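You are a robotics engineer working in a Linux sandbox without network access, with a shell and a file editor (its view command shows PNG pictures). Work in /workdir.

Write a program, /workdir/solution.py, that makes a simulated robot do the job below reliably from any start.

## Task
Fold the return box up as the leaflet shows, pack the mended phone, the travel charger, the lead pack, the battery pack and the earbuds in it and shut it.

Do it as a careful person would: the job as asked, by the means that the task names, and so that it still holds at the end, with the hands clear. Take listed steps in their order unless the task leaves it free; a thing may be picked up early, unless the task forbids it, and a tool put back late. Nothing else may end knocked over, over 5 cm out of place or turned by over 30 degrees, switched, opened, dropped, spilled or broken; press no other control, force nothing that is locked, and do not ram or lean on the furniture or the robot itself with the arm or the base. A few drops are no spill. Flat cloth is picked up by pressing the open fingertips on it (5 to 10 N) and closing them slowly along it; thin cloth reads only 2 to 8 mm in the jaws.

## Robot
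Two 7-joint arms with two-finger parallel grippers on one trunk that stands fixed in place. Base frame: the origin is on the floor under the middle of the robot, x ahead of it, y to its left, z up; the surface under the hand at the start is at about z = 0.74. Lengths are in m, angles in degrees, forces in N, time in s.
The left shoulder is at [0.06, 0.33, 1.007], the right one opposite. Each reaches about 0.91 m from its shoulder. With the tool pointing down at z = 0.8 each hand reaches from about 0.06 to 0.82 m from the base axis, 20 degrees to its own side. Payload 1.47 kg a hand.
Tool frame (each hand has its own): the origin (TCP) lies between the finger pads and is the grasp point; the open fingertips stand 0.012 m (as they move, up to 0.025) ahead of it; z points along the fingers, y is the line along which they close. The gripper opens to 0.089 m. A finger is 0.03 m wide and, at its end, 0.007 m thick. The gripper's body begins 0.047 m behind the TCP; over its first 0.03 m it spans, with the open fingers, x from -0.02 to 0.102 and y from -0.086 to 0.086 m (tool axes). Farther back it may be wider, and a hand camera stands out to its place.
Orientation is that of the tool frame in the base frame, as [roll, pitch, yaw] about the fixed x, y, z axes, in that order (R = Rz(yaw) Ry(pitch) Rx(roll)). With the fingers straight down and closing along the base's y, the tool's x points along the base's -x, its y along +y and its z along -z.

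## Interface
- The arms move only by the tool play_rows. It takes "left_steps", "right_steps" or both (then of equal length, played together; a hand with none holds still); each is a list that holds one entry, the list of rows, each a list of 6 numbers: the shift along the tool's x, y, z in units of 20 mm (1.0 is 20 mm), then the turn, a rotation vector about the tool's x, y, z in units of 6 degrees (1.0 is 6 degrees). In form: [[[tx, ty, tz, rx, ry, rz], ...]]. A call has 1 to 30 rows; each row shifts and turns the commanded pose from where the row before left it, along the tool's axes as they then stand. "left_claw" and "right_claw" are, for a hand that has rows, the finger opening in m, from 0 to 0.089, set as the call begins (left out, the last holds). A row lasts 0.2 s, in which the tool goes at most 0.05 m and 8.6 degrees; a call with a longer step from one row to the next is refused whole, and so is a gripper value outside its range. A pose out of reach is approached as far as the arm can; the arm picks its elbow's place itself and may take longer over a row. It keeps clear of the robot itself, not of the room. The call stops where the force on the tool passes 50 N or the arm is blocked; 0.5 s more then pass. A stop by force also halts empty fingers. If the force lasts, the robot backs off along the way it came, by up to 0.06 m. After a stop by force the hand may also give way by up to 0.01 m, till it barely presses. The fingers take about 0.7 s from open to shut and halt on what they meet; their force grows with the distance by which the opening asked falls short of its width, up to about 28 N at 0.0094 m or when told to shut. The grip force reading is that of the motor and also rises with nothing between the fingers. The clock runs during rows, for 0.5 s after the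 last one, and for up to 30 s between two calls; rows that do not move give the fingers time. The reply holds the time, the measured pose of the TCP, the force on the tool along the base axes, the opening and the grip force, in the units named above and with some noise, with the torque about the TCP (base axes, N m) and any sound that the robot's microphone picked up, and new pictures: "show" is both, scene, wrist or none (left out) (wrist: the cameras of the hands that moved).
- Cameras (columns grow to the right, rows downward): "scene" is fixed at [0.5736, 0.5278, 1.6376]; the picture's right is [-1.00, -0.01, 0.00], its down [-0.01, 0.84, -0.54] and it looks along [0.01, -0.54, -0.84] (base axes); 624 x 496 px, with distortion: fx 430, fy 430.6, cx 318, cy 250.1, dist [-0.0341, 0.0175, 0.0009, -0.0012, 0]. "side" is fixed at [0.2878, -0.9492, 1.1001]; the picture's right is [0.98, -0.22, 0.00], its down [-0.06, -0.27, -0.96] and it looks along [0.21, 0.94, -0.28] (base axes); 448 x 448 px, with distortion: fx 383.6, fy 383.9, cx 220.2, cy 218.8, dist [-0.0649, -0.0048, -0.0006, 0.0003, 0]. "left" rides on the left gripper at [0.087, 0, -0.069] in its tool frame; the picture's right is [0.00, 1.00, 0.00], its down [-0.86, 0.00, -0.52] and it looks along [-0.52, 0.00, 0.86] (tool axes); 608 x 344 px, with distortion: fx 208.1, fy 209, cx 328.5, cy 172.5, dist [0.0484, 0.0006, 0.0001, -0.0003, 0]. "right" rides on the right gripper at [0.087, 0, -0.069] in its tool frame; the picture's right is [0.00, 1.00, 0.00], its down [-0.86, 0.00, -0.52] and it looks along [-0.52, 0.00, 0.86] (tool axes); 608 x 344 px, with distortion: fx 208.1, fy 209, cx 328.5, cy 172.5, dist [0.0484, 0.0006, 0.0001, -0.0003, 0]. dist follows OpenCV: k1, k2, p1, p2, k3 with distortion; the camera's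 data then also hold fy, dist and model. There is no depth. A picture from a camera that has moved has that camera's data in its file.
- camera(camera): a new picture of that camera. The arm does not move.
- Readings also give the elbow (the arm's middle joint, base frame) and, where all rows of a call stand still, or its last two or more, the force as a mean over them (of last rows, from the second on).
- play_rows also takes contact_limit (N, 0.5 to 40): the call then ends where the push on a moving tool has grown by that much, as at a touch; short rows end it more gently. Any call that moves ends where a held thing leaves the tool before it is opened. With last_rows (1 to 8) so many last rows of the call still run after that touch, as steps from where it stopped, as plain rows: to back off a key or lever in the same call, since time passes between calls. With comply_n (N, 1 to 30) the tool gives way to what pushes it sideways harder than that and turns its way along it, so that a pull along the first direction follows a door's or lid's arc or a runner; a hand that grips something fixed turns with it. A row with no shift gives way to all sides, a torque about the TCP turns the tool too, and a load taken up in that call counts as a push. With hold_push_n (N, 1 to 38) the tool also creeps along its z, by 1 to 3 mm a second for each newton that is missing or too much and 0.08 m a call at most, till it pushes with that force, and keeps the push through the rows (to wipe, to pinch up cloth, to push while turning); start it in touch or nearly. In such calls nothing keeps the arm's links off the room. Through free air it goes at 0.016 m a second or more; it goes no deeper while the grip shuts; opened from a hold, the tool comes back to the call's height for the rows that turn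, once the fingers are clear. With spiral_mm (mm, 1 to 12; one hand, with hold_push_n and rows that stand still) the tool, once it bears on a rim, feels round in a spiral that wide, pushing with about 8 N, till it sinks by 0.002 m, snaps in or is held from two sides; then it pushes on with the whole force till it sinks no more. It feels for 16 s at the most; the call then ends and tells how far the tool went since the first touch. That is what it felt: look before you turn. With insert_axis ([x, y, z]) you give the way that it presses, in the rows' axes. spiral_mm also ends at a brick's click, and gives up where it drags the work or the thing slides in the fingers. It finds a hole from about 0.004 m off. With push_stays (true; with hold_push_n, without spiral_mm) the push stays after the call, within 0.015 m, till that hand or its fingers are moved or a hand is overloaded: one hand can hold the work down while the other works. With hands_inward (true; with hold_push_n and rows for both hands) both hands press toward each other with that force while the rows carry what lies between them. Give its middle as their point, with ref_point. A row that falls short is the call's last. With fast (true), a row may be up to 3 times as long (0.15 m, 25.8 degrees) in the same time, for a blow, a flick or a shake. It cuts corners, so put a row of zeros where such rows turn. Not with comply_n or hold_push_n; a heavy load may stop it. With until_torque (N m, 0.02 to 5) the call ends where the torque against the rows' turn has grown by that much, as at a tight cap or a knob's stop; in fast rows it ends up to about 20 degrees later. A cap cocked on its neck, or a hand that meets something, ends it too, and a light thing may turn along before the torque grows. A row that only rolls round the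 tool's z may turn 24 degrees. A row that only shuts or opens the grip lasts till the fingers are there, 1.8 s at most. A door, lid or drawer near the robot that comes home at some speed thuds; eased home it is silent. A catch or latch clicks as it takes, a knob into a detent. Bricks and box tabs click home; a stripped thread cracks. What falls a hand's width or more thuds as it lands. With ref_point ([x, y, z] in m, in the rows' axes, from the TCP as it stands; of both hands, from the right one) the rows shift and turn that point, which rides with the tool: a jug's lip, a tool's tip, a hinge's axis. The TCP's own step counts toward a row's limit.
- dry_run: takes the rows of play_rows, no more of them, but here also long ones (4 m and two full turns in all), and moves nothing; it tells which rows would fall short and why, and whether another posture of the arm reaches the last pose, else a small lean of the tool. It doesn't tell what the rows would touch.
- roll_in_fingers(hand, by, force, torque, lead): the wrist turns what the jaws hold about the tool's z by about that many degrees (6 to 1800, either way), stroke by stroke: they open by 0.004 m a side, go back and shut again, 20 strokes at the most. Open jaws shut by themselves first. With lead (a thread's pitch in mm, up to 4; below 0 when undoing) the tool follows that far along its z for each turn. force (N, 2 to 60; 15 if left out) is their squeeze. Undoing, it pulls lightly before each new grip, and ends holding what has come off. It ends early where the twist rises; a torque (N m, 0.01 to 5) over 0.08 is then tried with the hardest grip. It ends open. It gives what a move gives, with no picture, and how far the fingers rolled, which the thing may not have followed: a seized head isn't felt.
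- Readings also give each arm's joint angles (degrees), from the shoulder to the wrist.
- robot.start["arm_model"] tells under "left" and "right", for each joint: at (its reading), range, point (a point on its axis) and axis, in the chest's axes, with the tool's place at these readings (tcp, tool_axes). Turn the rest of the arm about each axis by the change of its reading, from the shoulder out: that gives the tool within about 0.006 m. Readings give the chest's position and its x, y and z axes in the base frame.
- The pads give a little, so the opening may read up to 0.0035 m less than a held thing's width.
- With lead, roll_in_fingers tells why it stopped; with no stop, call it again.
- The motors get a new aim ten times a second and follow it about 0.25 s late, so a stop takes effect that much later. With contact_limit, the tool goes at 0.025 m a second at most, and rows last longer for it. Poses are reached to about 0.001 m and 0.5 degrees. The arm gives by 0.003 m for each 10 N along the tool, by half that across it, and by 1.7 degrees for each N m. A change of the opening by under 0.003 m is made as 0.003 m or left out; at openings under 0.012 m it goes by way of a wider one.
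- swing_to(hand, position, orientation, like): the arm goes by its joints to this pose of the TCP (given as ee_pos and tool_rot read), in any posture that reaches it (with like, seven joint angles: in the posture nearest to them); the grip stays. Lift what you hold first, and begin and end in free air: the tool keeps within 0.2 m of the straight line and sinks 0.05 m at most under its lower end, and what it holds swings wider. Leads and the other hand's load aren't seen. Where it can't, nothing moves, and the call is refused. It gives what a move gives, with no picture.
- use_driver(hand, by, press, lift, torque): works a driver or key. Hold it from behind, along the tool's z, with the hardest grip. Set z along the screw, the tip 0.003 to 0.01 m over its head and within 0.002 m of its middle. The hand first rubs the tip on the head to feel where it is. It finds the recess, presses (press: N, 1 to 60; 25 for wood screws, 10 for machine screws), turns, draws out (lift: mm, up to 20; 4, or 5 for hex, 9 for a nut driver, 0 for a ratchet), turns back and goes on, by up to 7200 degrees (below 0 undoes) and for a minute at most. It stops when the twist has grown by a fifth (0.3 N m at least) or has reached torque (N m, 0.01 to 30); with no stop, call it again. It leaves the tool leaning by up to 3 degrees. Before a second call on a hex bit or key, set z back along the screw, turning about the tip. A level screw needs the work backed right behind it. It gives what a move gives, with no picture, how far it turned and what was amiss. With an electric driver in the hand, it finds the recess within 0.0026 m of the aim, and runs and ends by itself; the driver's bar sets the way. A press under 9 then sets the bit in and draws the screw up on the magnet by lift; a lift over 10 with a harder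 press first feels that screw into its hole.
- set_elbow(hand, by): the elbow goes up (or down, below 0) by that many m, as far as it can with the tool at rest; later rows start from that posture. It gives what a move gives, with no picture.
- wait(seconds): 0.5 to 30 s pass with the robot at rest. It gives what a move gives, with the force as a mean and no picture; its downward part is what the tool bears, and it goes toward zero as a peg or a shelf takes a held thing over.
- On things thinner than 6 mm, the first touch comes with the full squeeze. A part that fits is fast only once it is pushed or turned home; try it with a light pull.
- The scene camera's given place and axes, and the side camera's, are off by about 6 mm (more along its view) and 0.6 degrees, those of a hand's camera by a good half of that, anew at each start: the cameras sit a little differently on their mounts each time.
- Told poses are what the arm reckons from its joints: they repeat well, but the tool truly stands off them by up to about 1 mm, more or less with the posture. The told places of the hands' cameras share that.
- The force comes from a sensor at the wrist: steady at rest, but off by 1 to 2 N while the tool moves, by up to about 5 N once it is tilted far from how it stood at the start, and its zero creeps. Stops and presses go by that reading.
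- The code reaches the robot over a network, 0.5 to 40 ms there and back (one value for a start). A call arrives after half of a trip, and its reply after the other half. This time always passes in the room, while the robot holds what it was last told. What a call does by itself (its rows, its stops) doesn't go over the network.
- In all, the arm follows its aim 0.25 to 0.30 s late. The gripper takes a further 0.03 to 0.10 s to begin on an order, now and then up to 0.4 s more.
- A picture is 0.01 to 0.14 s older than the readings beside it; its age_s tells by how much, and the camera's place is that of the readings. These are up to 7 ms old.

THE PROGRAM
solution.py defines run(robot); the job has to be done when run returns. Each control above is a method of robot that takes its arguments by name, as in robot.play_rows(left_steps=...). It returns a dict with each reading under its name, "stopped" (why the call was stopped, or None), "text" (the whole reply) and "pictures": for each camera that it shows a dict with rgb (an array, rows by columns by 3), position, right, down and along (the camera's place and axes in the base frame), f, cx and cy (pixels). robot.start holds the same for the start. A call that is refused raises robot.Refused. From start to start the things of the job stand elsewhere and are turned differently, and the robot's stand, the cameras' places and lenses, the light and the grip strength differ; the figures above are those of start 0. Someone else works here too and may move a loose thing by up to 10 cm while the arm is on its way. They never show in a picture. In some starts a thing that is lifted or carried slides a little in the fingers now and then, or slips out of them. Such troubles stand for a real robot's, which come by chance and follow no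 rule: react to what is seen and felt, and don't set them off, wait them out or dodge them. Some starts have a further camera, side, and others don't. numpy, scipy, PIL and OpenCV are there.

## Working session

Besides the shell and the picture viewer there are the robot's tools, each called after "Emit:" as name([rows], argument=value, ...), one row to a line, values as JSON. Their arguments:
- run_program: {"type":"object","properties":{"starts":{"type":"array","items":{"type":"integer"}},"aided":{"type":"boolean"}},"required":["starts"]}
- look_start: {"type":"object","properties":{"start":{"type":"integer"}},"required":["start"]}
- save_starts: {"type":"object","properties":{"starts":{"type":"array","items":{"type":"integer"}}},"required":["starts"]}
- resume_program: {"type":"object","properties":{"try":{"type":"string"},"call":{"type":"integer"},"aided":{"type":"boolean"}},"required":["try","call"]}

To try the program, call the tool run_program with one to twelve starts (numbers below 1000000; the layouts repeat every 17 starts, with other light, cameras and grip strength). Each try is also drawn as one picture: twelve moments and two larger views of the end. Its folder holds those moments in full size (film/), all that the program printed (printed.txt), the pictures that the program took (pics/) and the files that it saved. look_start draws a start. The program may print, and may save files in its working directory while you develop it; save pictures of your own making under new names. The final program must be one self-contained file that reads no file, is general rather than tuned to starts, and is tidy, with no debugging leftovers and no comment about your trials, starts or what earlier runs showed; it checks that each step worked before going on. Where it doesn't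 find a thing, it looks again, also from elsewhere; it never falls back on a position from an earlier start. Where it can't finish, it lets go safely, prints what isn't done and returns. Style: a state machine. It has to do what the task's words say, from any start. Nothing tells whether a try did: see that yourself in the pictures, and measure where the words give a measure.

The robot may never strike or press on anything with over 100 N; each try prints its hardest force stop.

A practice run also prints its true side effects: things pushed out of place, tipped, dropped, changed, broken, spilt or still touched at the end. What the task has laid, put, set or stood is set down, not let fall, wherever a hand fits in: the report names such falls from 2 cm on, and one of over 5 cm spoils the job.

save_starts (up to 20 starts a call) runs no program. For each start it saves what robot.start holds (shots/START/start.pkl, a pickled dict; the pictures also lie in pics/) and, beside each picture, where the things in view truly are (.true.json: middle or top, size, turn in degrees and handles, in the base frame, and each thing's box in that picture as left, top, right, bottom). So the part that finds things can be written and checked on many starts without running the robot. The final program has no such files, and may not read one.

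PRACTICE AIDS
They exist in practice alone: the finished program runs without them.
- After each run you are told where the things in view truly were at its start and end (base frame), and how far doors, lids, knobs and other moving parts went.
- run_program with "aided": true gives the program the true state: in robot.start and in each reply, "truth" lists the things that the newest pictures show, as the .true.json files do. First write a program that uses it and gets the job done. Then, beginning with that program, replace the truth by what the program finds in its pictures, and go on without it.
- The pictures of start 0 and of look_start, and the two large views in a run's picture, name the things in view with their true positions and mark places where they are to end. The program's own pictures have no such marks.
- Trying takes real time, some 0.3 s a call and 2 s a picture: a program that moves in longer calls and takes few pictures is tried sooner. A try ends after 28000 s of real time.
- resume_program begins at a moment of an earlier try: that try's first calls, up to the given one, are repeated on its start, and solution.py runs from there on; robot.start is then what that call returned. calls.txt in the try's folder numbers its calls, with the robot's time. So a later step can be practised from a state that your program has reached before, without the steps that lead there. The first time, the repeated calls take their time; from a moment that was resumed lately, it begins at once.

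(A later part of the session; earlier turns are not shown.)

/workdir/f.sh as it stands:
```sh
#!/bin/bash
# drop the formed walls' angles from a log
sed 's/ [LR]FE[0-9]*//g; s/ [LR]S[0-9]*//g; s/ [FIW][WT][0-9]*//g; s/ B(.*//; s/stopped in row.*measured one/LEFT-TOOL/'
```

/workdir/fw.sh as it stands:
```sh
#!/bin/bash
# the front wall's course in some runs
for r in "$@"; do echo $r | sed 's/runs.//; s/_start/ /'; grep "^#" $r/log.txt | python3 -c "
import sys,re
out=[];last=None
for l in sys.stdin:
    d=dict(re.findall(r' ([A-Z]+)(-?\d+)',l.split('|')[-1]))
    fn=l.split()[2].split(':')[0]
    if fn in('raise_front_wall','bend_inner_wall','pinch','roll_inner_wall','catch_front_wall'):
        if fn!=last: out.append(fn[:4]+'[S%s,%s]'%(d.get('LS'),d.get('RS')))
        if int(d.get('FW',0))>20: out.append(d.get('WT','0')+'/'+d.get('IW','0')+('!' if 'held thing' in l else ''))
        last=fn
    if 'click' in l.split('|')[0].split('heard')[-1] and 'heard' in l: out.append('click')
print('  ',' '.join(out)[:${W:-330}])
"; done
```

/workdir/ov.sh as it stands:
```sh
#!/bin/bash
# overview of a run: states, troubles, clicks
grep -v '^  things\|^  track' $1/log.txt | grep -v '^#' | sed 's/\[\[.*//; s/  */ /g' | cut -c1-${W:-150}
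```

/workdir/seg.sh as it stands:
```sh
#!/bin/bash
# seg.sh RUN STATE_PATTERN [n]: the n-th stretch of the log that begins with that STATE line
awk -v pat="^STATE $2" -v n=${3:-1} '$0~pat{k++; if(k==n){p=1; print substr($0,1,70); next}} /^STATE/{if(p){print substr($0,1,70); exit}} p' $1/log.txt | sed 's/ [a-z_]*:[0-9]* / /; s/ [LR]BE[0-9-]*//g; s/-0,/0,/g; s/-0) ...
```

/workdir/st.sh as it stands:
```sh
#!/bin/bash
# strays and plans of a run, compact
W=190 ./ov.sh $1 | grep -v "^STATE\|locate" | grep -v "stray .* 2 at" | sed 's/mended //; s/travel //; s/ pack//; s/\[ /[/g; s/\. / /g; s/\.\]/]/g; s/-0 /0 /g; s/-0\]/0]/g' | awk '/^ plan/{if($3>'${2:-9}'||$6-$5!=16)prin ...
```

Emit:
run_program(starts=[122,127,129,130,131,132], aided=true)

```text
start 122: the program ran to its end; ended at 655 s after 362 calls; force stops 0; side effects: none; picture: runs/063_start122/film.png
truly, at the start (base frame, m): return box middle [0.49, 0.008, 0.741], turned -93.0 degrees; mended phone middle [0.486, 0.217, 0.748], turned 61.0 degrees; return box inside top [0.491, 0.008, 0.743], turned -93.0 degrees; travel charger middle [0.617, 0.27, 0.751], turned -141.0 degrees; lead pack middle [0.46, -0.296, 0.75], turned -52.0 degrees; battery pack middle [0.602, -0.211, 0.748], turned 92.0 degrees; earbuds middle [0.601, -0.31, 0.751], turned -92.0 degrees; return box left front ear middle [0.41, 0.148, 0.741], turned to -0.0 degrees (shut 90.0, open 0.0); return box left side middle [0.498, 0.143, 0.741], turned to 0.0 degrees (shut 90.0, open 0.0); return box left back ear middle [0.582, 0.138, 0.741], turned to 0.0 degrees (shut 90.0, open 0.0); return box front wall middle [0.405, 0.013, 0.741], turned to -0.0 degrees (shut 90.0, open 0.0); return box wall top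 middle [0.378, 0.014, 0.741], turned to -0.0 degrees (shut 90.0, open 0.0); return box inner wall middle [0.351, 0.016, 0.741], turned to -0.0 degrees (shut 90.0, open 0.0); return box back wall middle [0.575, 0.003, 0.741], turned to -0.0 degrees (shut 90.0, open 0.0); return box leaflet middle [0.787, -0.405, 0.873], turned -90.0 degrees; return box right side middle [0.482, -0.127, 0.741], turned to 0.0 degrees (shut 90.0, open 0.0)
truly, at the end (base frame, m): return box middle [0.444, 0.04, 0.741], turned -74.0 degrees; mended phone middle [0.474, 0.048, 0.751], turned 16.0 degrees; return box inside top [0.446, 0.04, 0.743], turned -74.0 degrees; travel charger middle [0.415, 0.066, 0.754], turned -73.0 degrees; lead pack middle [0.47, -0.036, 0.753], turned -164.0 degrees; battery pack middle [0.425, 0.117, 0.751], turned 16.0 degrees; earbuds middle [0.431, 0.005, 0.754], turned -73.0 degrees; return box left lid wing middle [0.418, 0.144, 0.771], turned to 90.4 degrees (shut 90.0, open 0.0); return box left side middle [0.413, 0.147, 0.765], turned to 89.3 degrees (shut 90.0, open 0.0); shallow cell frame middle [0.453, 0.425, 0.746], turned -90.0 degrees; return box left back ear middle [0.476, 0.138, 0.765], turned to 89.4 degrees (shut 90.0, open 0.0); return box left front ear middle [0.365, 0.103, 0.765], turned to 89.6 degrees (shut 90.0, open 0.0); power bank lid middle [0.54, 0.425, 0.751], turned -90.0 degrees; return box lid middle [0.451, 0.042, 0.788], turned to 92.8 degrees (shut 90.0, open 0.0); return box right front ear middle [0.411, -0.056, 0.765], turned to 89.6 degrees (shut 90.0, open 0.0); return box right side middle [0.475, -0.067, 0.765], turned to 89.3 degrees (shut 90.0, open 0.0)
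truly, parts that move: return box left front ear turns from 90 (shut) to 0 (open) degrees: -0 at the start, -55.4 to 150.6 on the way, 89.6 at the end; return box left side turns from 90 (shut) to 0 (open) degrees: 0 at the start, 0 to 153.6 on the way, 89.3 at the end; return box left back ear turns from 90 (shut) to 0 (open) degrees: 0 at the start, -55.4 to 142.5 on the way, 89.4 at the end; return box front wall turns from 90 (shut) to 0 (open) degrees: -0 at the start, -0.1 to 90.7 on the way, 89.4 at the end; return box wall top turns from 90 (shut) to 0 (open) degrees: -0 at the start, -1.4 to 98.2 on the way, 90.6 at the end; return box inner wall turns from 90 (shut) to 0 (open) degrees: -0 at the start, -2 to 109.1 on the way, 88.7 at the end; return box back wall turns from 90 (shut) to 0 (open) degrees: -0 at the start, -0.2 to 90.5 on the way, 87.3 at the end; return box right side turns from 90 (shut) to 0 (open) degrees: 0 at the start, 0 to 152 on the way, 89.3 at the end
PACK (packing): the load left the fingers

start 127: the program ran to its end; ended at 658 s after 350 calls; force stops 1, the hardest at 50 N; side effects: none; picture: runs/063_start127/film.png
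truly, at the start (base frame, m): return box middle [0.393, 0.117, 0.741], turned -79.0 degrees; mended phone middle [0.594, 0.314, 0.748], turned -158.0 degrees; return box inside top [0.395, 0.117, 0.743], turned -79.0 degrees; travel charger middle [0.453, 0.411, 0.751], turned -110.0 degrees; lead pack middle [0.419, -0.117, 0.75], turned 152.0 degrees; battery pack middle [0.408, -0.297, 0.748], turned 31.0 degrees; earbuds middle [0.468, -0.188, 0.751], turned -9.0 degrees; return box right side middle [0.419, -0.016, 0.741], turned to 0.0 degrees (shut 90.0, open 0.0); return box leaflet middle [0.637, -0.305, 0.873], turned -90.0 degrees; return box right front ear middle [0.333, -0.032, 0.741], turned to -0.0 degrees (shut 90.0, open 0.0); return box right back ear middle [0.502, 0.001, 0.741], turned to 0.0 degrees (shut 90.0, open 0.0); return box left side middle [0.367, 0.249, 0.741], turned to 0.0 degrees (shut 90.0, open 0.0); return box left back ear middle [0.45, 0.265, 0.741], turned to 0.0 degrees (shut 90.0, open 0.0); return box left front ear middle [0.281, 0.233, 0.741], turned to -0.0 degrees (shut 90.0, open 0.0); return box right lid wing middle [0.582, 0.027, 0.741], turned to 0.0 degrees (shut 90.0, open 0.0); return box back wall middle [0.477, 0.133, 0.741], turned to -0.0 degrees (shut 90.0, open 0.0)
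truly, at the end (base frame, m): return box middle [0.402, 0.119, 0.741], turned -80.0 degrees; mended phone middle [0.437, 0.126, 0.751], turned -171.0 degrees; return box inside top [0.403, 0.119, 0.743], turned -80.0 degrees; travel charger middle [0.377, 0.149, 0.754], turned -80.0 degrees; lead pack middle [0.419, 0.042, 0.753], turned 10.0 degrees; battery pack middle [0.391, 0.197, 0.751], turned 10.0 degrees; earbuds middle [0.386, 0.086, 0.754], turned -80.0 degrees; return box left lid wing middle [0.388, 0.225, 0.771], turned to 89.7 degrees (shut 90.0, open 0.0); return box left side middle [0.383, 0.229, 0.765], turned to 89.3 degrees (shut 90.0, open 0.0); return box left back ear middle [0.445, 0.213, 0.765], turned to 89.4 degrees (shut 90.0, open 0.0); return box left front ear middle [0.33, 0.19, 0.765], turned to 89.6 degrees (shut 90.0, open 0.0); return box lid middle [0.409, 0.12, 0.788], turned to 92.8 degrees (shut 90.0, open 0.0); return box wall top middle [0.344, 0.109, 0.788], turned to 91.0 degrees (shut 90.0, open 0.0); return box leaflet middle [0.637, -0.305, 0.873], turned -90.0 degrees; return box back wall middle [0.464, 0.13, 0.765], turned to 87.3 degrees (shut 90.0, open 0.0); return box lid flap middle [0.352, 0.11, 0.769], turned to 86.7 degrees (shut 90.0, open 0.0)
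truly, parts that move: return box right side turns from 90 (shut) to 0 (open) degrees: 0 at the start, 0 to 153.9 on the way, 89.3 at the end; return box right front ear turns from 90 (shut) to 0 (open) degrees: -0 at the start, -56.5 to 147.3 on the way, 89.6 at the end; return box right back ear turns from 90 (shut) to 0 (open) degrees: 0 at the start, -56.5 to 142.4 on the way, 89.4 at the end; return box left side turns from 90 (shut) to 0 (open) degrees: 0 at the start, 0 to 153.6 on the way, 89.3 at the end; return box left back ear turns from 90 (shut) to 0 (open) degrees: 0 at the start, -55.2 to 144.1 on the way, 89.4 at the end; return box left front ear turns from 90 (shut) to 0 (open) degrees: -0 at the start, -55.3 to 155.6 on the way, 89.6 at the end; return box right lid wing turns from 90 (shut) to 0 (open) degrees: 0 at the start, 0 to 158.7 on the way, 93.9 at the end; return box back wall turns from 90 (shut) to 0 (open) degrees: -0 at the start, -0.2 to 90.5 on the way, 87.3 at the end
FRONT_WALL (front wall): the arm was held up: stopped in row 3 (left hand): the force on the tool passed its limit at 50 N (the readings are from after the stop); the commanded pose is now the measured one

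start 129: the program ran to its end; ended at 669 s after 354 calls; force stops 0; side effects: none; picture: runs/063_start129/film.png
truly, at the start (base frame, m): return box middle [0.524, -0.111, 0.741], turned -79.0 degrees; mended phone middle [0.479, 0.127, 0.748], turned -146.0 degrees; return box inside top [0.525, -0.111, 0.743], turned -79.0 degrees; travel charger middle [0.721, 0.127, 0.751], turned -79.0 degrees; lead pack middle [0.512, -0.464, 0.75], turned 29.0 degrees; battery pack middle [0.442, -0.372, 0.748], turned -126.0 degrees; earbuds middle [0.521, -0.355, 0.751], turned 168.0 degrees; return box left front ear middle [0.412, 0.005, 0.741], turned to -0.0 degrees (shut 90.0, open 0.0); return box left side middle [0.498, 0.022, 0.741], turned to 0.0 degrees (shut 90.0, open 0.0); return box right front ear middle [0.463, -0.26, 0.741], turned to -0.0 degrees (shut 90.0, open 0.0); return box inner wall middle [0.387, -0.137, 0.741], turned to -0.0 degrees (shut 90.0, open 0.0); return box wall top middle [0.413, -0.132, 0.741], turned to -0.0 degrees (shut 90.0, open 0.0); return box front wall middle [0.44, -0.127, 0.741], turned to -0.0 degrees (shut 90.0, open 0.0); return box right side middle [0.549, -0.244, 0.741], turned to 0.0 degrees (shut 90.0, open 0.0); return box left back ear middle [0.581, 0.037, 0.741], turned to 0.0 degrees (shut 90.0, open 0.0); return box back wall middle [0.607, -0.095, 0.741], turned to -0.0 degrees (shut 90.0, open 0.0)
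truly, at the end (base frame, m): return box middle [0.393, 0.022, 0.741], turned -90.0 degrees; mended phone middle [0.424, 0.022, 0.751], turned 180.0 degrees; return box inside top [0.395, 0.022, 0.743], turned -90.0 degrees; travel charger middle [0.369, 0.054, 0.754], turned -90.0 degrees; lead pack middle [0.397, -0.059, 0.753], turned 0.0 degrees; battery pack middle [0.395, 0.1, 0.751], turned 180.0 degrees; earbuds middle [0.372, -0.007, 0.754], turned 90.0 degrees; shallow cell frame middle [0.403, 0.325, 0.746], turned -90.0 degrees; power bank lid middle [0.49, 0.325, 0.751], turned -90.0 degrees; power bank sleeve middle [0.58, 0.325, 0.781], turned -90.0 degrees; return box left lid wing middle [0.398, 0.129, 0.771], turned to 90.0 degrees (shut 90.0, open 0.0); return box left side middle [0.394, 0.134, 0.765], turned to 89.3 degrees (shut 90.0, open 0.0); blue contact plate middle [0.4, 0.475, 0.752], turned -90.0 degrees; return box left back ear middle [0.452, 0.107, 0.765], turned to 89.4 degrees (shut 90.0, open 0.0); return box left front ear middle [0.335, 0.105, 0.765], turned to 89.6 degrees (shut 90.0, open 0.0); red contact plate middle [0.488, 0.475, 0.756], turned -90.0 degrees
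truly, parts that move: return box left front ear turns from 90 (shut) to 0 (open) degrees: -0 at the start, -49.3 to 150.3 on the way, 89.6 at the end; return box left side turns from 90 (shut) to 0 (open) degrees: 0 at the start, 0 to 151.8 on the way, 89.3 at the end; return box right front ear turns from 90 (shut) to 0 (open) degrees: -0 at the start, -49.4 to 147.6 on the way, 89.6 at the end; return box inner wall turns from 90 (shut) to 0 (open) degrees: -0 at the start, -0.2 to 109 on the way, 88.2 at the end; return box wall top turns from 90 (shut) to 0 (open) degrees: -0 at the start, -0.5 to 98 on the way, 90.9 at the end; return box front wall turns from 90 (shut) to 0 (open) degrees: -0 at the start, -0.7 to 90.6 on the way, 89.4 at the end; return box right side turns from 90 (shut) to 0 (open) degrees: 0 at the start, 0 to 151.9 on the way, 89.3 at the end; return box left back ear turns from 90 (shut) to 0 (open) degrees: 0 at the start, -49.2 to 144.4 on the way, 89.4 at the end

start 130: the program ran to its end; ended at 727 s after 392 calls; force stops 0; side effects: none; picture: runs/063_start130/film.png
truly, at the start (base frame, m): return box middle [0.382, 0.005, 0.741], turned -69.0 degrees; mended phone middle [0.39, 0.286, 0.748], turned 107.0 degrees; return box inside top [0.383, 0.006, 0.743], turned -69.0 degrees; travel charger middle [0.274, 0.201, 0.751], turned -164.0 degrees; lead pack middle [0.33, -0.325, 0.75], turned -154.0 degrees; battery pack middle [0.458, -0.26, 0.748], turned -18.0 degrees; earbuds middle [0.264, -0.198, 0.751], turned 10.0 degrees; return box left back ear middle [0.414, 0.162, 0.741], turned to 0.0 degrees (shut 90.0, open 0.0); return box left lid wing middle [0.495, 0.181, 0.741], turned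 to 0.0 degrees (shut 90.0, open 0.0); return box left side middle [0.334, 0.132, 0.741], turned to 0.0 degrees (shut 90.0, open 0.0); return box back wall middle [0.461, 0.035, 0.741], turned to -0.0 degrees (shut 90.0, open 0.0); return box right side middle [0.429, -0.121, 0.741], turned to 0.0 degrees (shut 90.0, open 0.0); return box right front ear middle [0.347, -0.152, 0.741], turned to -0.0 degrees (shut 90.0, open 0.0); return box lid middle [0.536, 0.063, 0.741], turned to -0.0 degrees (shut 90.0, open 0.0); return box right back ear middle [0.508, -0.091, 0.741], turned to 0.0 degrees (shut 90.0, open 0.0); return box leaflet middle [0.615, -0.365, 0.873], turned -92.0 degrees
truly, at the end (base frame, m): return box middle [0.395, 0.08, 0.741], turned -86.0 degrees; mended phone middle [0.426, 0.084, 0.751], turned 4.0 degrees; return box inside top [0.397, 0.08, 0.743], turned -86.0 degrees; travel charger middle [0.371, 0.112, 0.754], turned 94.0 degrees; lead pack middle [0.406, -0.001, 0.753], turned -176.0 degrees; battery pack middle [0.392, 0.159, 0.751], turned -176.0 degrees; earbuds middle [0.375, 0.049, 0.754], turned -86.0 degrees; return box left lid wing middle [0.392, 0.187, 0.771], turned to 90.1 degrees (shut 90.0, open 0.0); return box left side middle [0.387, 0.191, 0.765], turned to 89.2 degrees (shut 90.0, open 0.0); return box left back ear middle [0.447, 0.169, 0.765], turned to 89.4 degrees (shut 90.0, open 0.0); return box left front ear middle [0.331, 0.158, 0.765], turned to 89.6 degrees (shut 90.0, open 0.0); return box leaflet middle [0.615, -0.365, 0.873], turned -92.0 degrees; power bank sleeve middle [0.48, 0.475, 0.781], turned -90.0 degrees; power bank lid middle [0.39, 0.475, 0.751], turned -90.0 degrees; return box lid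 middle [0.402, 0.08, 0.788], turned to 92.8 degrees (shut 90.0, open 0.0); return box wall top middle [0.337, 0.076, 0.789], turned to 89.6 degrees (shut 90.0, open 0.0)
truly, parts that move: return box left back ear turns from 90 (shut) to 0 (open) degrees: 0 at the start, -57.7 to 141.8 on the way, 89.4 at the end; return box left lid wing turns from 90 (shut) to 0 (open) degrees: 0 at the start, 0 to 157.1 on the way, 90.1 at the end; return box left side turns from 90 (shut) to 0 (open) degrees: 0 at the start, 0 to 154.3 on the way, 89.2 at the end; return box back wall turns from 90 (shut) to 0 (open) degrees: -0 at the start, -0.3 to 90.5 on the way, 87.3 at the end; return box right side turns from 90 (shut) to 0 (open) degrees: 0 at the start, 0 to 154.7 on the way, 89.2 at the end; return box right front ear turns from 90 (shut) to 0 (open) degrees: -0 at the start, -59.2 to 148.4 on the way, 89.6 at the end; return box lid turns from 90 (shut) to 0 (open) degrees: -0 at the start, -0.1 to 92.8 on the way, 92.8 at the end; return box right back ear turns from 90 (shut) to 0 (open) degrees: 0 at the start, -59.1 to 141.7 on the way, 89.4 at the end
PACK (packing): the travel charger is not between the fingers

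start 131: the program ran to its end; ended at 636 s after 347 calls; force stops 0; side effects: none; picture: runs/063_start131/film.png
truly, at the start (base frame, m): return box middle [0.5, -0.079, 0.741], turned -66.0 degrees; mended phone middle [0.346, 0.232, 0.748], turned -146.0 degrees; return box inside top [0.501, -0.078, 0.743], turned -66.0 degrees; travel charger middle [0.477, 0.174, 0.751], turned -47.0 degrees; lead pack middle [0.396, -0.298, 0.75], turned -71.0 degrees; battery pack middle [0.503, -0.305, 0.748], turned -90.0 degrees; earbuds middle [0.517, -0.407, 0.751], turned 116.0 degrees; return box left side middle [0.444, 0.044, 0.741], turned to 0.0 degrees (shut 90.0, open 0.0); return box left back ear middle [0.522, 0.079, 0.741], turned to 0.0 degrees (shut 90.0, open 0.0); return box left front ear middle [0.365, 0.008, 0.741], turned to -0.0 degrees (shut 90.0, open 0.0); return box left lid wing middle [0.602, 0.103, 0.741], turned to 0.0 degrees (shut 90.0, open 0.0); return box leaflet middle [0.687, -0.455, 0.873], turned -90.0 degrees; return box back wall middle [0.578, -0.044, 0.741], turned to -0.0 degrees (shut 90.0, open 0.0); return box right front ear middle [0.476, -0.238, 0.741], turned to -0.0 degrees (shut 90.0, open 0.0); return box front wall middle [0.422, -0.114, 0.741], turned to -0.0 degrees (shut 90.0, open 0.0); return box lid middle [0.651, -0.011, 0.741], turned to -0.0 degrees (shut 90.0, open 0.0)
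truly, at the end (base frame, m): return box middle [0.398, 0.021, 0.741], turned -90.0 degrees; mended phone middle [0.429, 0.023, 0.751], turned 180.0 degrees; return box inside top [0.4, 0.021, 0.743], turned -90.0 degrees; travel charger middle [0.375, 0.054, 0.754], turned -90.0 degrees; lead pack middle [0.401, -0.057, 0.753], turned -179.0 degrees; battery pack middle [0.401, 0.1, 0.751], turned -180.0 degrees; earbuds middle [0.376, -0.008, 0.754], turned 90.0 degrees; power bank lid middle [0.44, 0.375, 0.751], turned -90.0 degrees; power bank sleeve middle [0.53, 0.375, 0.781], turned -90.0 degrees; shallow cell frame middle [0.353, 0.375, 0.746], turned -90.0 degrees; return box left lid wing middle [0.403, 0.128, 0.771], turned to 90.0 degrees (shut 90.0, open 0.0); return box left side middle [0.399, 0.133, 0.765], turned to 89.3 degrees (shut 90.0, open 0.0); return box left back ear middle [0.457, 0.106, 0.765], turned to 89.4 degrees (shut 90.0, open 0.0); return box left front ear middle [0.34, 0.104, 0.765], turned to 89.6 degrees (shut 90.0, open 0.0); return box right side middle [0.398, -0.091, 0.765], turned to 89.3 degrees (shut 90.0, open 0.0); return box right lid wing middle [0.402, -0.085, 0.771], turned to 94.2 degrees (shut 90.0, open 0.0)
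truly, parts that move: return box left side turns from 90 (shut) to 0 (open) degrees: 0 at the start, 0 to 153.2 on the way, 89.3 at the end; return box left back ear turns from 90 (shut) to 0 (open) degrees: 0 at the start, -53.9 to 143.3 on the way, 89.4 at the end; return box left front ear turns from 90 (shut) to 0 (open) degrees: -0 at the start, -53.9 to 152.7 on the way, 89.6 at the end; return box left lid wing turns from 90 (shut) to 0 (open) degrees: 0 at the start, 0 to 155.7 on the way, 90 at the end; return box back wall turns from 90 (shut) to 0 (open) degrees: -0 at the start, -0.3 to 90.5 on the way, 87.3 at the end; return box right front ear turns from 90 (shut) to 0 (open) degrees: -0 at the start, -58.2 to 128.5 on the way, 89.6 at the end; return box front wall turns from 90 (shut) to 0 (open) degrees: -0 at the start, -0.1 to 90.6 on the way, 89.4 at the end; return box lid turns from 90 (shut) to 0 (open) degrees: -0 at the start, -0.1 to 92.8 on the way, 92.8 at the end

start 132: the program ran to its end; ended at 637 s after 338 calls; force stops 0; side effects: none; picture: runs/063_start132/film.png
truly, at the start (base frame, m): return box middle [0.431, 0.002, 0.741], turned -101.0 degrees; mended phone middle [0.443, 0.259, 0.748], turned 40.0 degrees; return box inside top [0.432, 0.002, 0.743], turned -101.0 degrees; travel charger middle [0.646, 0.231, 0.751], turned 168.0 degrees; lead pack middle [0.543, -0.28, 0.75], turned -176.0 degrees; battery pack middle [0.404, -0.321, 0.748], turned -42.0 degrees; earbuds middle [0.478, -0.21, 0.751], turned -35.0 degrees; return box left side middle [0.456, 0.135, 0.741], turned to 0.0 degrees (shut 90.0, open 0.0); return box left back ear middle [0.539, 0.119, 0.741], turned to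 0.0 degrees (shut 90.0, open 0.0); return box left front ear middle [0.37, 0.151, 0.741], turned to -0.0 degrees (shut 90.0, open 0.0); return box right back ear middle [0.489, -0.146, 0.741], turned to 0.0 degrees (shut 90.0, open 0.0); return box back wall middle [0.514, -0.014, 0.741], turned to -0.0 degrees (shut 90.0, open 0.0); return box front wall middle [0.347, 0.018, 0.741], turned to -0.0 degrees (shut 90.0, open 0.0); return box wall top middle [0.32, 0.023, 0.741], turned to -0.0 degrees (shut 90.0, open 0.0); return box leaflet middle [0.707, -0.404, 0.873], turned -94.0 degrees; return box right side middle [0.406, -0.131, 0.741], turned to 0.0 degrees (shut 90.0, open 0.0)
truly, at the end (base frame, m): return box middle [0.393, 0.02, 0.741], turned -90.0 degrees; mended phone middle [0.424, 0.02, 0.751], turned 0.0 degrees; return box inside top [0.394, 0.02, 0.743], turned -90.0 degrees; travel charger middle [0.372, 0.053, 0.754], turned 89.0 degrees; lead pack middle [0.397, -0.063, 0.753], turned 179.0 degrees; battery pack middle [0.396, 0.099, 0.751], turned 180.0 degrees; earbuds middle [0.37, -0.011, 0.754], turned -91.0 degrees; shallow cell frame middle [0.403, 0.425, 0.746], turned -90.0 degrees; return box left lid wing middle [0.398, 0.127, 0.771], turned to 90.0 degrees (shut 90.0, open 0.0); return box left side middle [0.393, 0.131, 0.765], turned to 89.2 degrees (shut 90.0, open 0.0); power bank lid middle [0.49, 0.425, 0.751], turned -90.0 degrees; return box left back ear middle [0.452, 0.105, 0.765], turned to 89.4 degrees (shut 90.0, open 0.0); power bank sleeve middle [0.58, 0.425, 0.781], turned -90.0 degrees; return box left front ear middle [0.335, 0.102, 0.765], turned to 89.6 degrees (shut 90.0, open 0.0); return box right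 side middle [0.392, -0.092, 0.765], turned to 89.2 degrees (shut 90.0, open 0.0); return box right lid wing middle [0.397, -0.086, 0.771], turned to 94.8 degrees (shut 90.0, open 0.0)
truly, parts that move: return box left side turns from 90 (shut) to 0 (open) degrees: 0 at the start, 0 to 154.1 on the way, 89.2 at the end; return box left back ear turns from 90 (shut) to 0 (open) degrees: 0 at the start, -57.1 to 142 on the way, 89.4 at the end; return box left front ear turns from 90 (shut) to 0 (open) degrees: -0 at the start, -57.1 to 94 on the way, 89.6 at the end; return box right back ear turns from 90 (shut) to 0 (open) degrees: 0 at the start, -58.9 to 141.9 on the way, 89.4 at the end; return box back wall turns from 90 (shut) to 0 (open) degrees: -0 at the start, -0.5 to 90.5 on the way, 87.3 at the end; return box front wall turns from 90 (shut) to 0 (open) degrees: -0 at the start, -0.5 to 90.6 on the way, 89.4 at the end; return box wall top turns from 90 (shut) to 0 (open) degrees: -0 at the start, -0.7 to 98.4 on the way, 89.9 at the end; return box right side turns from 90 (shut) to 0 (open) degrees: 0 at the start, 0 to 154.6 on the way, 89.2 at the end
```

View /workdir/runs/063_start130/film.png

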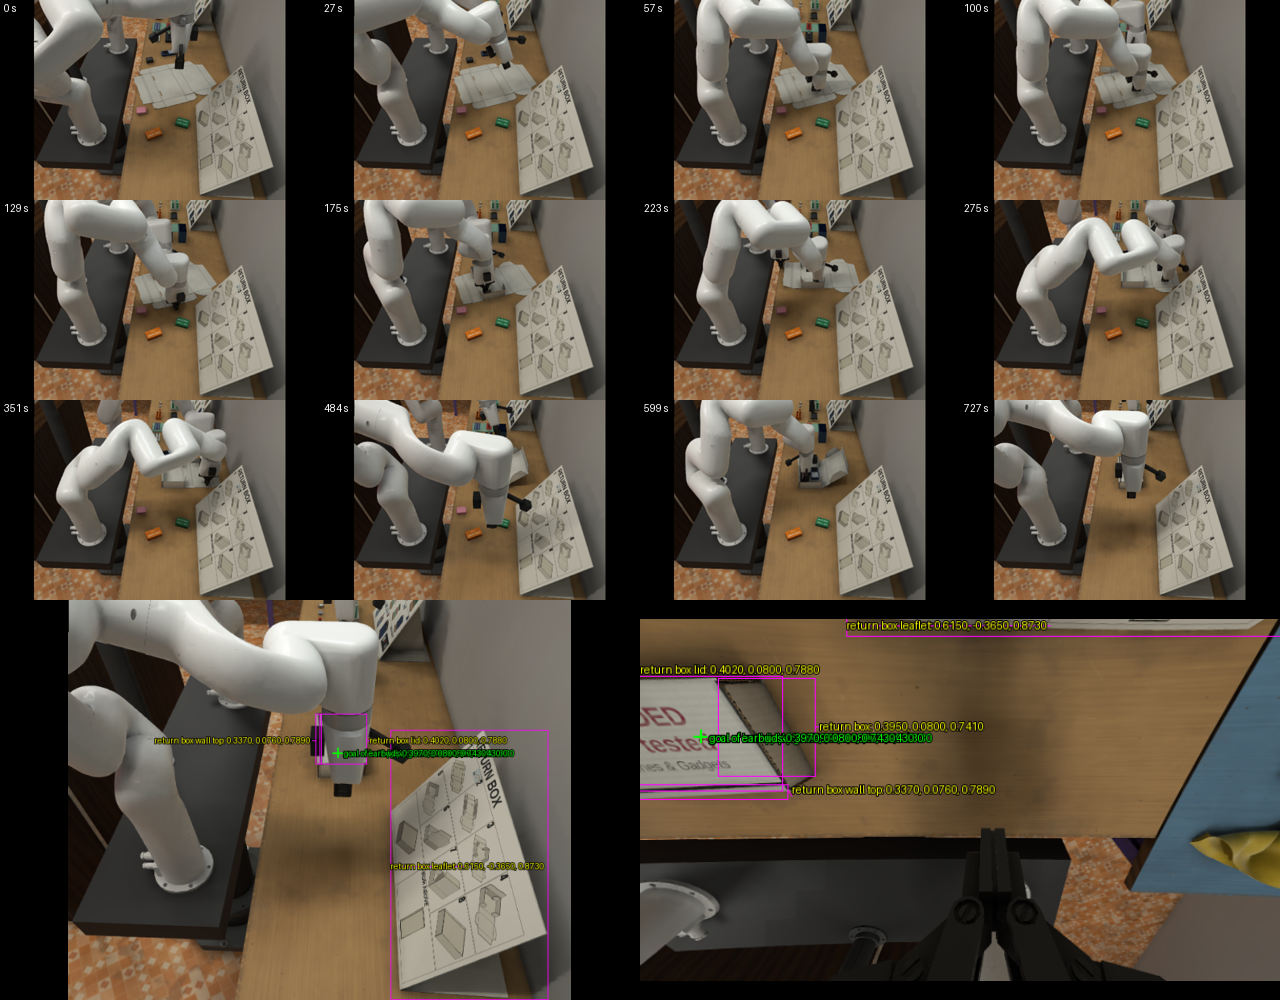

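```bash
cd /workdir; ./seg.sh runs/063_start127 FRONT_WALL 1 | sed 's/ [LR]FE[0-9]*//g; s/stopped in row.*measured one/STOP/; s/ B(.*//' | cut -c1-130 | tail -24 | head -18; ./st.sh runs/063_start130 0 | tail -12 | cut -c1-120; grep -B4 "not between" runs/063_start130/log.txt | ./f.sh | cut -c1-150
```

```text
STATE FRONT_WALL front wall call 103 201s [404.8 101.9   4. ]   [[-9, 
#104 207s L(-176,62,30.0) F(0,0,0) R(20,-50,3.6) F(1,0,2) | RS86
#105 209s R(21,-49,2.6) F(2,-2,29) | RS86
  track front wall err [-0.4  0.3  0.1] {} 
#108 212s L(-176,62,2.5) F(0,0,0) | RS86
#109 213s L(-176,62,2.9) F(0,0,0) | RS86
#110 214s L(-176,62,0.3) F(0,0,0) | RS86
#111 215s L(-176,62,0.2) F(-2,1,4) | RS86
#112 216s L(-171,63,0.4) F(0,0,1) stops so far: 1, the hardest at 50 N stopped in row 3 (left hand): the force on the tool passed 
PRINT FRONT_WALL (front wall): the arm was held stopped in row 3 (left hand): the force on the tool passed its limit at 50 N (the 
#113 218s L(-170,63,169.8) F(0,0,0) stops so far: 1, the hardest at 50 N | RS86
#114 220s R(21,-50,168.5) F(1,0,0) stops so far: 1, the hardest at 50 N | RS86
#115 220s L(-170,63,169.6) F(0,0,0) R(21,-50,169.6) F(0,0,0) stops so far: 1, the hardest at 50 N | RS86
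#116 224s L(50,120,189.8) F(-2,0,0) R(51,-120,190.0) F(0,0,0) stops so far: 1, the hardest at 50 N | RS86 LS90
  locate front wall err [1.4 1.  0. ] {} 
  things {'trav': '2,2', 'earb': '1,0', 'lead': '1,0', 'batt': '1,0', 'mend': '1,1'}
STATE FRONT_WALL front wall call 118 224s [405.3 103.1   4. ]   [[13, 
 plan charger 3 left 42 58 [274.5 201.8 14.7] [105 0 0] [300 340 14.7] [105 0 0]
 plan phone 6 left 44 60 [390 286.5 106.7] [17 0 0] [425.2 81.9 3.8] [-86 0 0]
 plan charger 2 left 42 58 [301.4 340.9 14.6] [105 0 0] [371.2 109.9 93.8] [-176 0 0]
PRINT PACK (packing): the charger is not between the fingers
 stray charger 6 at [-109 174 11] tilt 0 e[0 1 2] dyaw 1 tilt 0
 plan charger 5 right 42 58 [274.4 245.7 -164.1] [-74 0 0] [371.1 109.8 93.8] [184 0 0]
 stray charger 6 at [-22 33 14] tilt 0 NONE
 plan earbuds 4 right 48 64 [263.3 -197.6 9.5] [-80 0 0] [375.2 48.5 -86.3] [184 0 0]
 stray earbuds 6 at [-22 -29 14] tilt 0 e[-1 1 1] dyaw 1 tilt 0
 plan lead 4 right 68 84 [331.1 -322.5 26.3] [116 0 0] [403.6 0.3 3.9] [94 0 0]
 plan battery 4 right 58 74 [458.8 -258.3 162.2] [-108 0 0] [392 158.9 3.9] [94 0 0]
#265 489s hover:1845 L(-77,267,65.6) F(-0,-0,1) w58.0 | LBE84 LLW90
#267 490s approach:1864 L(-76,266,35.6) F(-0,0,0) w58.0 | LBE84 LLW90
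#268 492s convey:1874 L(-76,266,7.6) F(-0,0,0) w58.0 | LBE84
#269 494s convey:1877 L(-76,266,4.6) F(-0,0,1) | LBE84
PRINT PACK (packing): the travel charger is not between the fingers
```

```bash
cd /workdir && grep "fold_side" runs/063_start132/log.txt | head -10 | sed 's/ B(.*//; s/^#[0-9]* [0-9]*s [a-z_]*:[0-9]*//' | cut -c1-130;  W=120 ./ov.sh runs/063_start132 | head -8; W=200 ./fw.sh runs/063_start*
```

```text
 L(-15,147,74.7) F(0,-0,-0) | LS91 LBE-30 LFE-30
 L(39,80,10.3) F(1,-0,-0) | LS89 LBE142 LFE-30
 L(39,80,10.3) F(0,-0,0) R(20,-62,2.7) F(-2,-5,27) | LS88 LBE142 LFE-30
 L(86,83,75.8) F(0,0,-0) | LS86 LBE81
 L(86,83,75.5) F(0,0,-0) | LS86 LBE81
 L(-38,79,10.4) F(-8,0,2) | LS92 LFE94
 L(-37,79,10.4) F(-8,0,2) R(26,-60,2.8) F(5,-1,27) | LS92 LFE94
 L(-83,82,75.3) F(0,0,-0) | LS92 LFE53
 R(-15,-147,74.8) F(0,-0,-0) | LS91 LBE81 LFE53 RBE-32 RS92 RFE-32
 R(39,-81,10.2) F(1,-0,-0) | LS91 LBE81 LFE53 RBE142 RS89 RFE-32
 locate left side err [-0.3 -0.5 0.4] {} 
STATE SIDE left side call 21 24s [430.6 1.6 -10.6] 
 locate left side err [-0. -0.9 -0.1] {} 
STATE PARK right side call 50 90s [448.7 1.2 -21.1] -> [448.7 1.2 -21.1] 
 plan earbuds 6 right 48 64 [ 479. -210. 144.9] [-125. -0. -0.] [ 480. -380. 144.9] [-125. -0. -0.]
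 placed earbuds [ 164.9 -345.9 -14. ] 367.0 76 tilt 0
 locate right side err [ 0. -1. -0.] {} 
STATE SIDE right side call 66 118s [448.7 1. -21. ] 
063 122
   rais[SNone,86] 34/23 bend[S87,87] 74/29 76/27 60/20 62/20 pinc[S88,87] 59/19 71/23 84/26 96/28 98/36 98/44 98/53 97/62 86/78 75/96 roll[S90,90] 71/109 click
063 127
   rais[SNone,86] 47/14 bend[S90,89] 85/16 86/16 69/11 72/11 pinc[S90,89] 70/11 81/12 94/15 98/24 98/36 98/45 98/53 97/62 86/78 75/96 roll[S90,90] 72/108 click
063 129
   rais[SNone,85] 38/21 bend[S89,88] 80/23 82/22 63/16 67/16 pinc[S89,88] 65/16 76/18 91/21 98/29 98/40 98/48 98/54 97/62 86/78 75/95 roll[S90,90] 71/109 click
063 130
   rais[SNone,87] 43/15 bend[S89,89] 82/18 84/17 65/12 69/12 pinc[S89,89] 68/12 79/14 91/16 98/24 98/35 98/45 98/55 97/62 89/73 74/97 roll[S90,90] 71/109 click
063 131
   rais[SNone,88] 42/22 bend[S90,88] 79/23 80/22 64/16 69/17 pinc[S90,88] 67/16 79/18 90/21 98/27 98/37 98/47 98/54 96/63 87/76 76/94 roll[S90,90] 71/109 click
063 132
   rais[SNone,87] 40/21 bend[S88,89] 76/24 78/23 64/17 65/17 pinc[S89,89] 62/16 75/19 85/24 96/26 98/34 98/44 98/53 97/60 87/76 77/92 roll[S90,90] 71/109 click
```

```bash
cd /workdir && ls && wc -l src/*.py && cat build.sh && cat ov.sh st.sh seg.sh f.sh fw.sh
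```

```text
__pycache__
build.sh
core.py
dbg.py
e1.py
exp
f.sh
fw.sh
lg.sh
lib.py
lib_old.py
mk.sh
mont.py
off.py
ov.sh
pics
plan.py
res.py
runs
seg.sh
shots
sl.sh
solution.py
src
src_bak_055
st.sh
start0
stats.py
stray.py
sub.py
t1.py
t10.py
t11.py
t12.py
t13.py
t14.py
t15.py
t16.py
t17.py
t18.py
t19.py
t2.py
t20.py
t21.py
t22.py
t23.py
t24.py
t25.py
t26.py
t27.py
t28.py
t29.py
t3.py
t30.py
t31.py
t32.py
t33.py
t4.py
t5.py
t6.py
t7.py
t8.py
t9.py
tools.py
v
  331 src/a_geometry.py
  133 src/b_arms.py
  300 src/c_vision.py
  219 src/d_things.py
   50 src/e_bench.py
  131 src/f_steps.py
  188 src/g_plans.py
  607 src/h_job.py
 1959 total
#!/bin/bash
# usage: build.sh [extra files]; writes solution.py
cd /workdir; cat src/[a-z]_*.py "$@" > solution.py; cat src/[a-z]_*.py > core.py; python3 -m py_compile solution.py
#!/bin/bash
# overview of a run: states, troubles, clicks
grep -v '^  things\|^  track' $1/log.txt | grep -v '^#' | sed 's/\[\[.*//; s/  */ /g' | cut -c1-${W:-150}
#!/bin/bash
# strays and plans of a run, compact
W=190 ./ov.sh $1 | grep -v "^STATE\|locate" | grep -v "stray .* 2 at" | sed 's/mended //; s/travel //; s/ pack//; s/\[ /[/g; s/\. / /g; s/\.\]/]/g; s/-0 /0 /g; s/-0\]/0]/g' | awk '/^ plan/{if($3>'${2:-9}'||$6-$5!=16)print; next} /^ placed/{next} {print}'
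#!/bin/bash
# seg.sh RUN STATE_PATTERN [n]: the n-th stretch of the log that begins with that STATE line
awk -v pat="^STATE $2" -v n=${3:-1} '$0~pat{k++; if(k==n){p=1; print substr($0,1,70); next}} /^STATE/{if(p){print substr($0,1,70); exit}} p' $1/log.txt | sed 's/ [a-z_]*:[0-9]* / /; s/ [LR]BE[0-9-]*//g; s/-0,/0,/g; s/-0)/0)/g' | cut -c1-${W:-170}
#!/bin/bash
# drop the formed walls' angles from a log
sed 's/ [LR]FE[0-9]*//g; s/ [LR]S[0-9]*//g; s/ [FIW][WT][0-9]*//g; s/ B(.*//; s/stopped in row.*measured one/LEFT-TOOL/'
#!/bin/bash
# the front wall's course in some runs
for r in "$@"; do echo $r | sed 's/runs.//; s/_start/ /'; grep "^#" $r/log.txt | python3 -c "
import sys,re
out=[];last=None
for l in sys.stdin:
    d=dict(re.findall(r' ([A-Z]+)(-?\d+)',l.split('|')[-1]))
    fn=l.split()[2].split(':')[0]
    if fn in('raise_front_wall','bend_inner_wall','pinch','roll_inner_wall','catch_front_wall'):
        if fn!=last: out.append(fn[:4]+'[S%s,%s]'%(d.get('LS'),d.get('RS')))
        if int(d.get('FW',0))>20: out.append(d.get('WT','0')+'/'+d.get('IW','0')+('!' if 'held thing' in l else ''))
        last=fn
    if 'click' in l.split('|')[0].split('heard')[-1] and 'heard' in l: out.append('click')
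print('  ',' '.join(out)[:${W:-330}])
"; done
```

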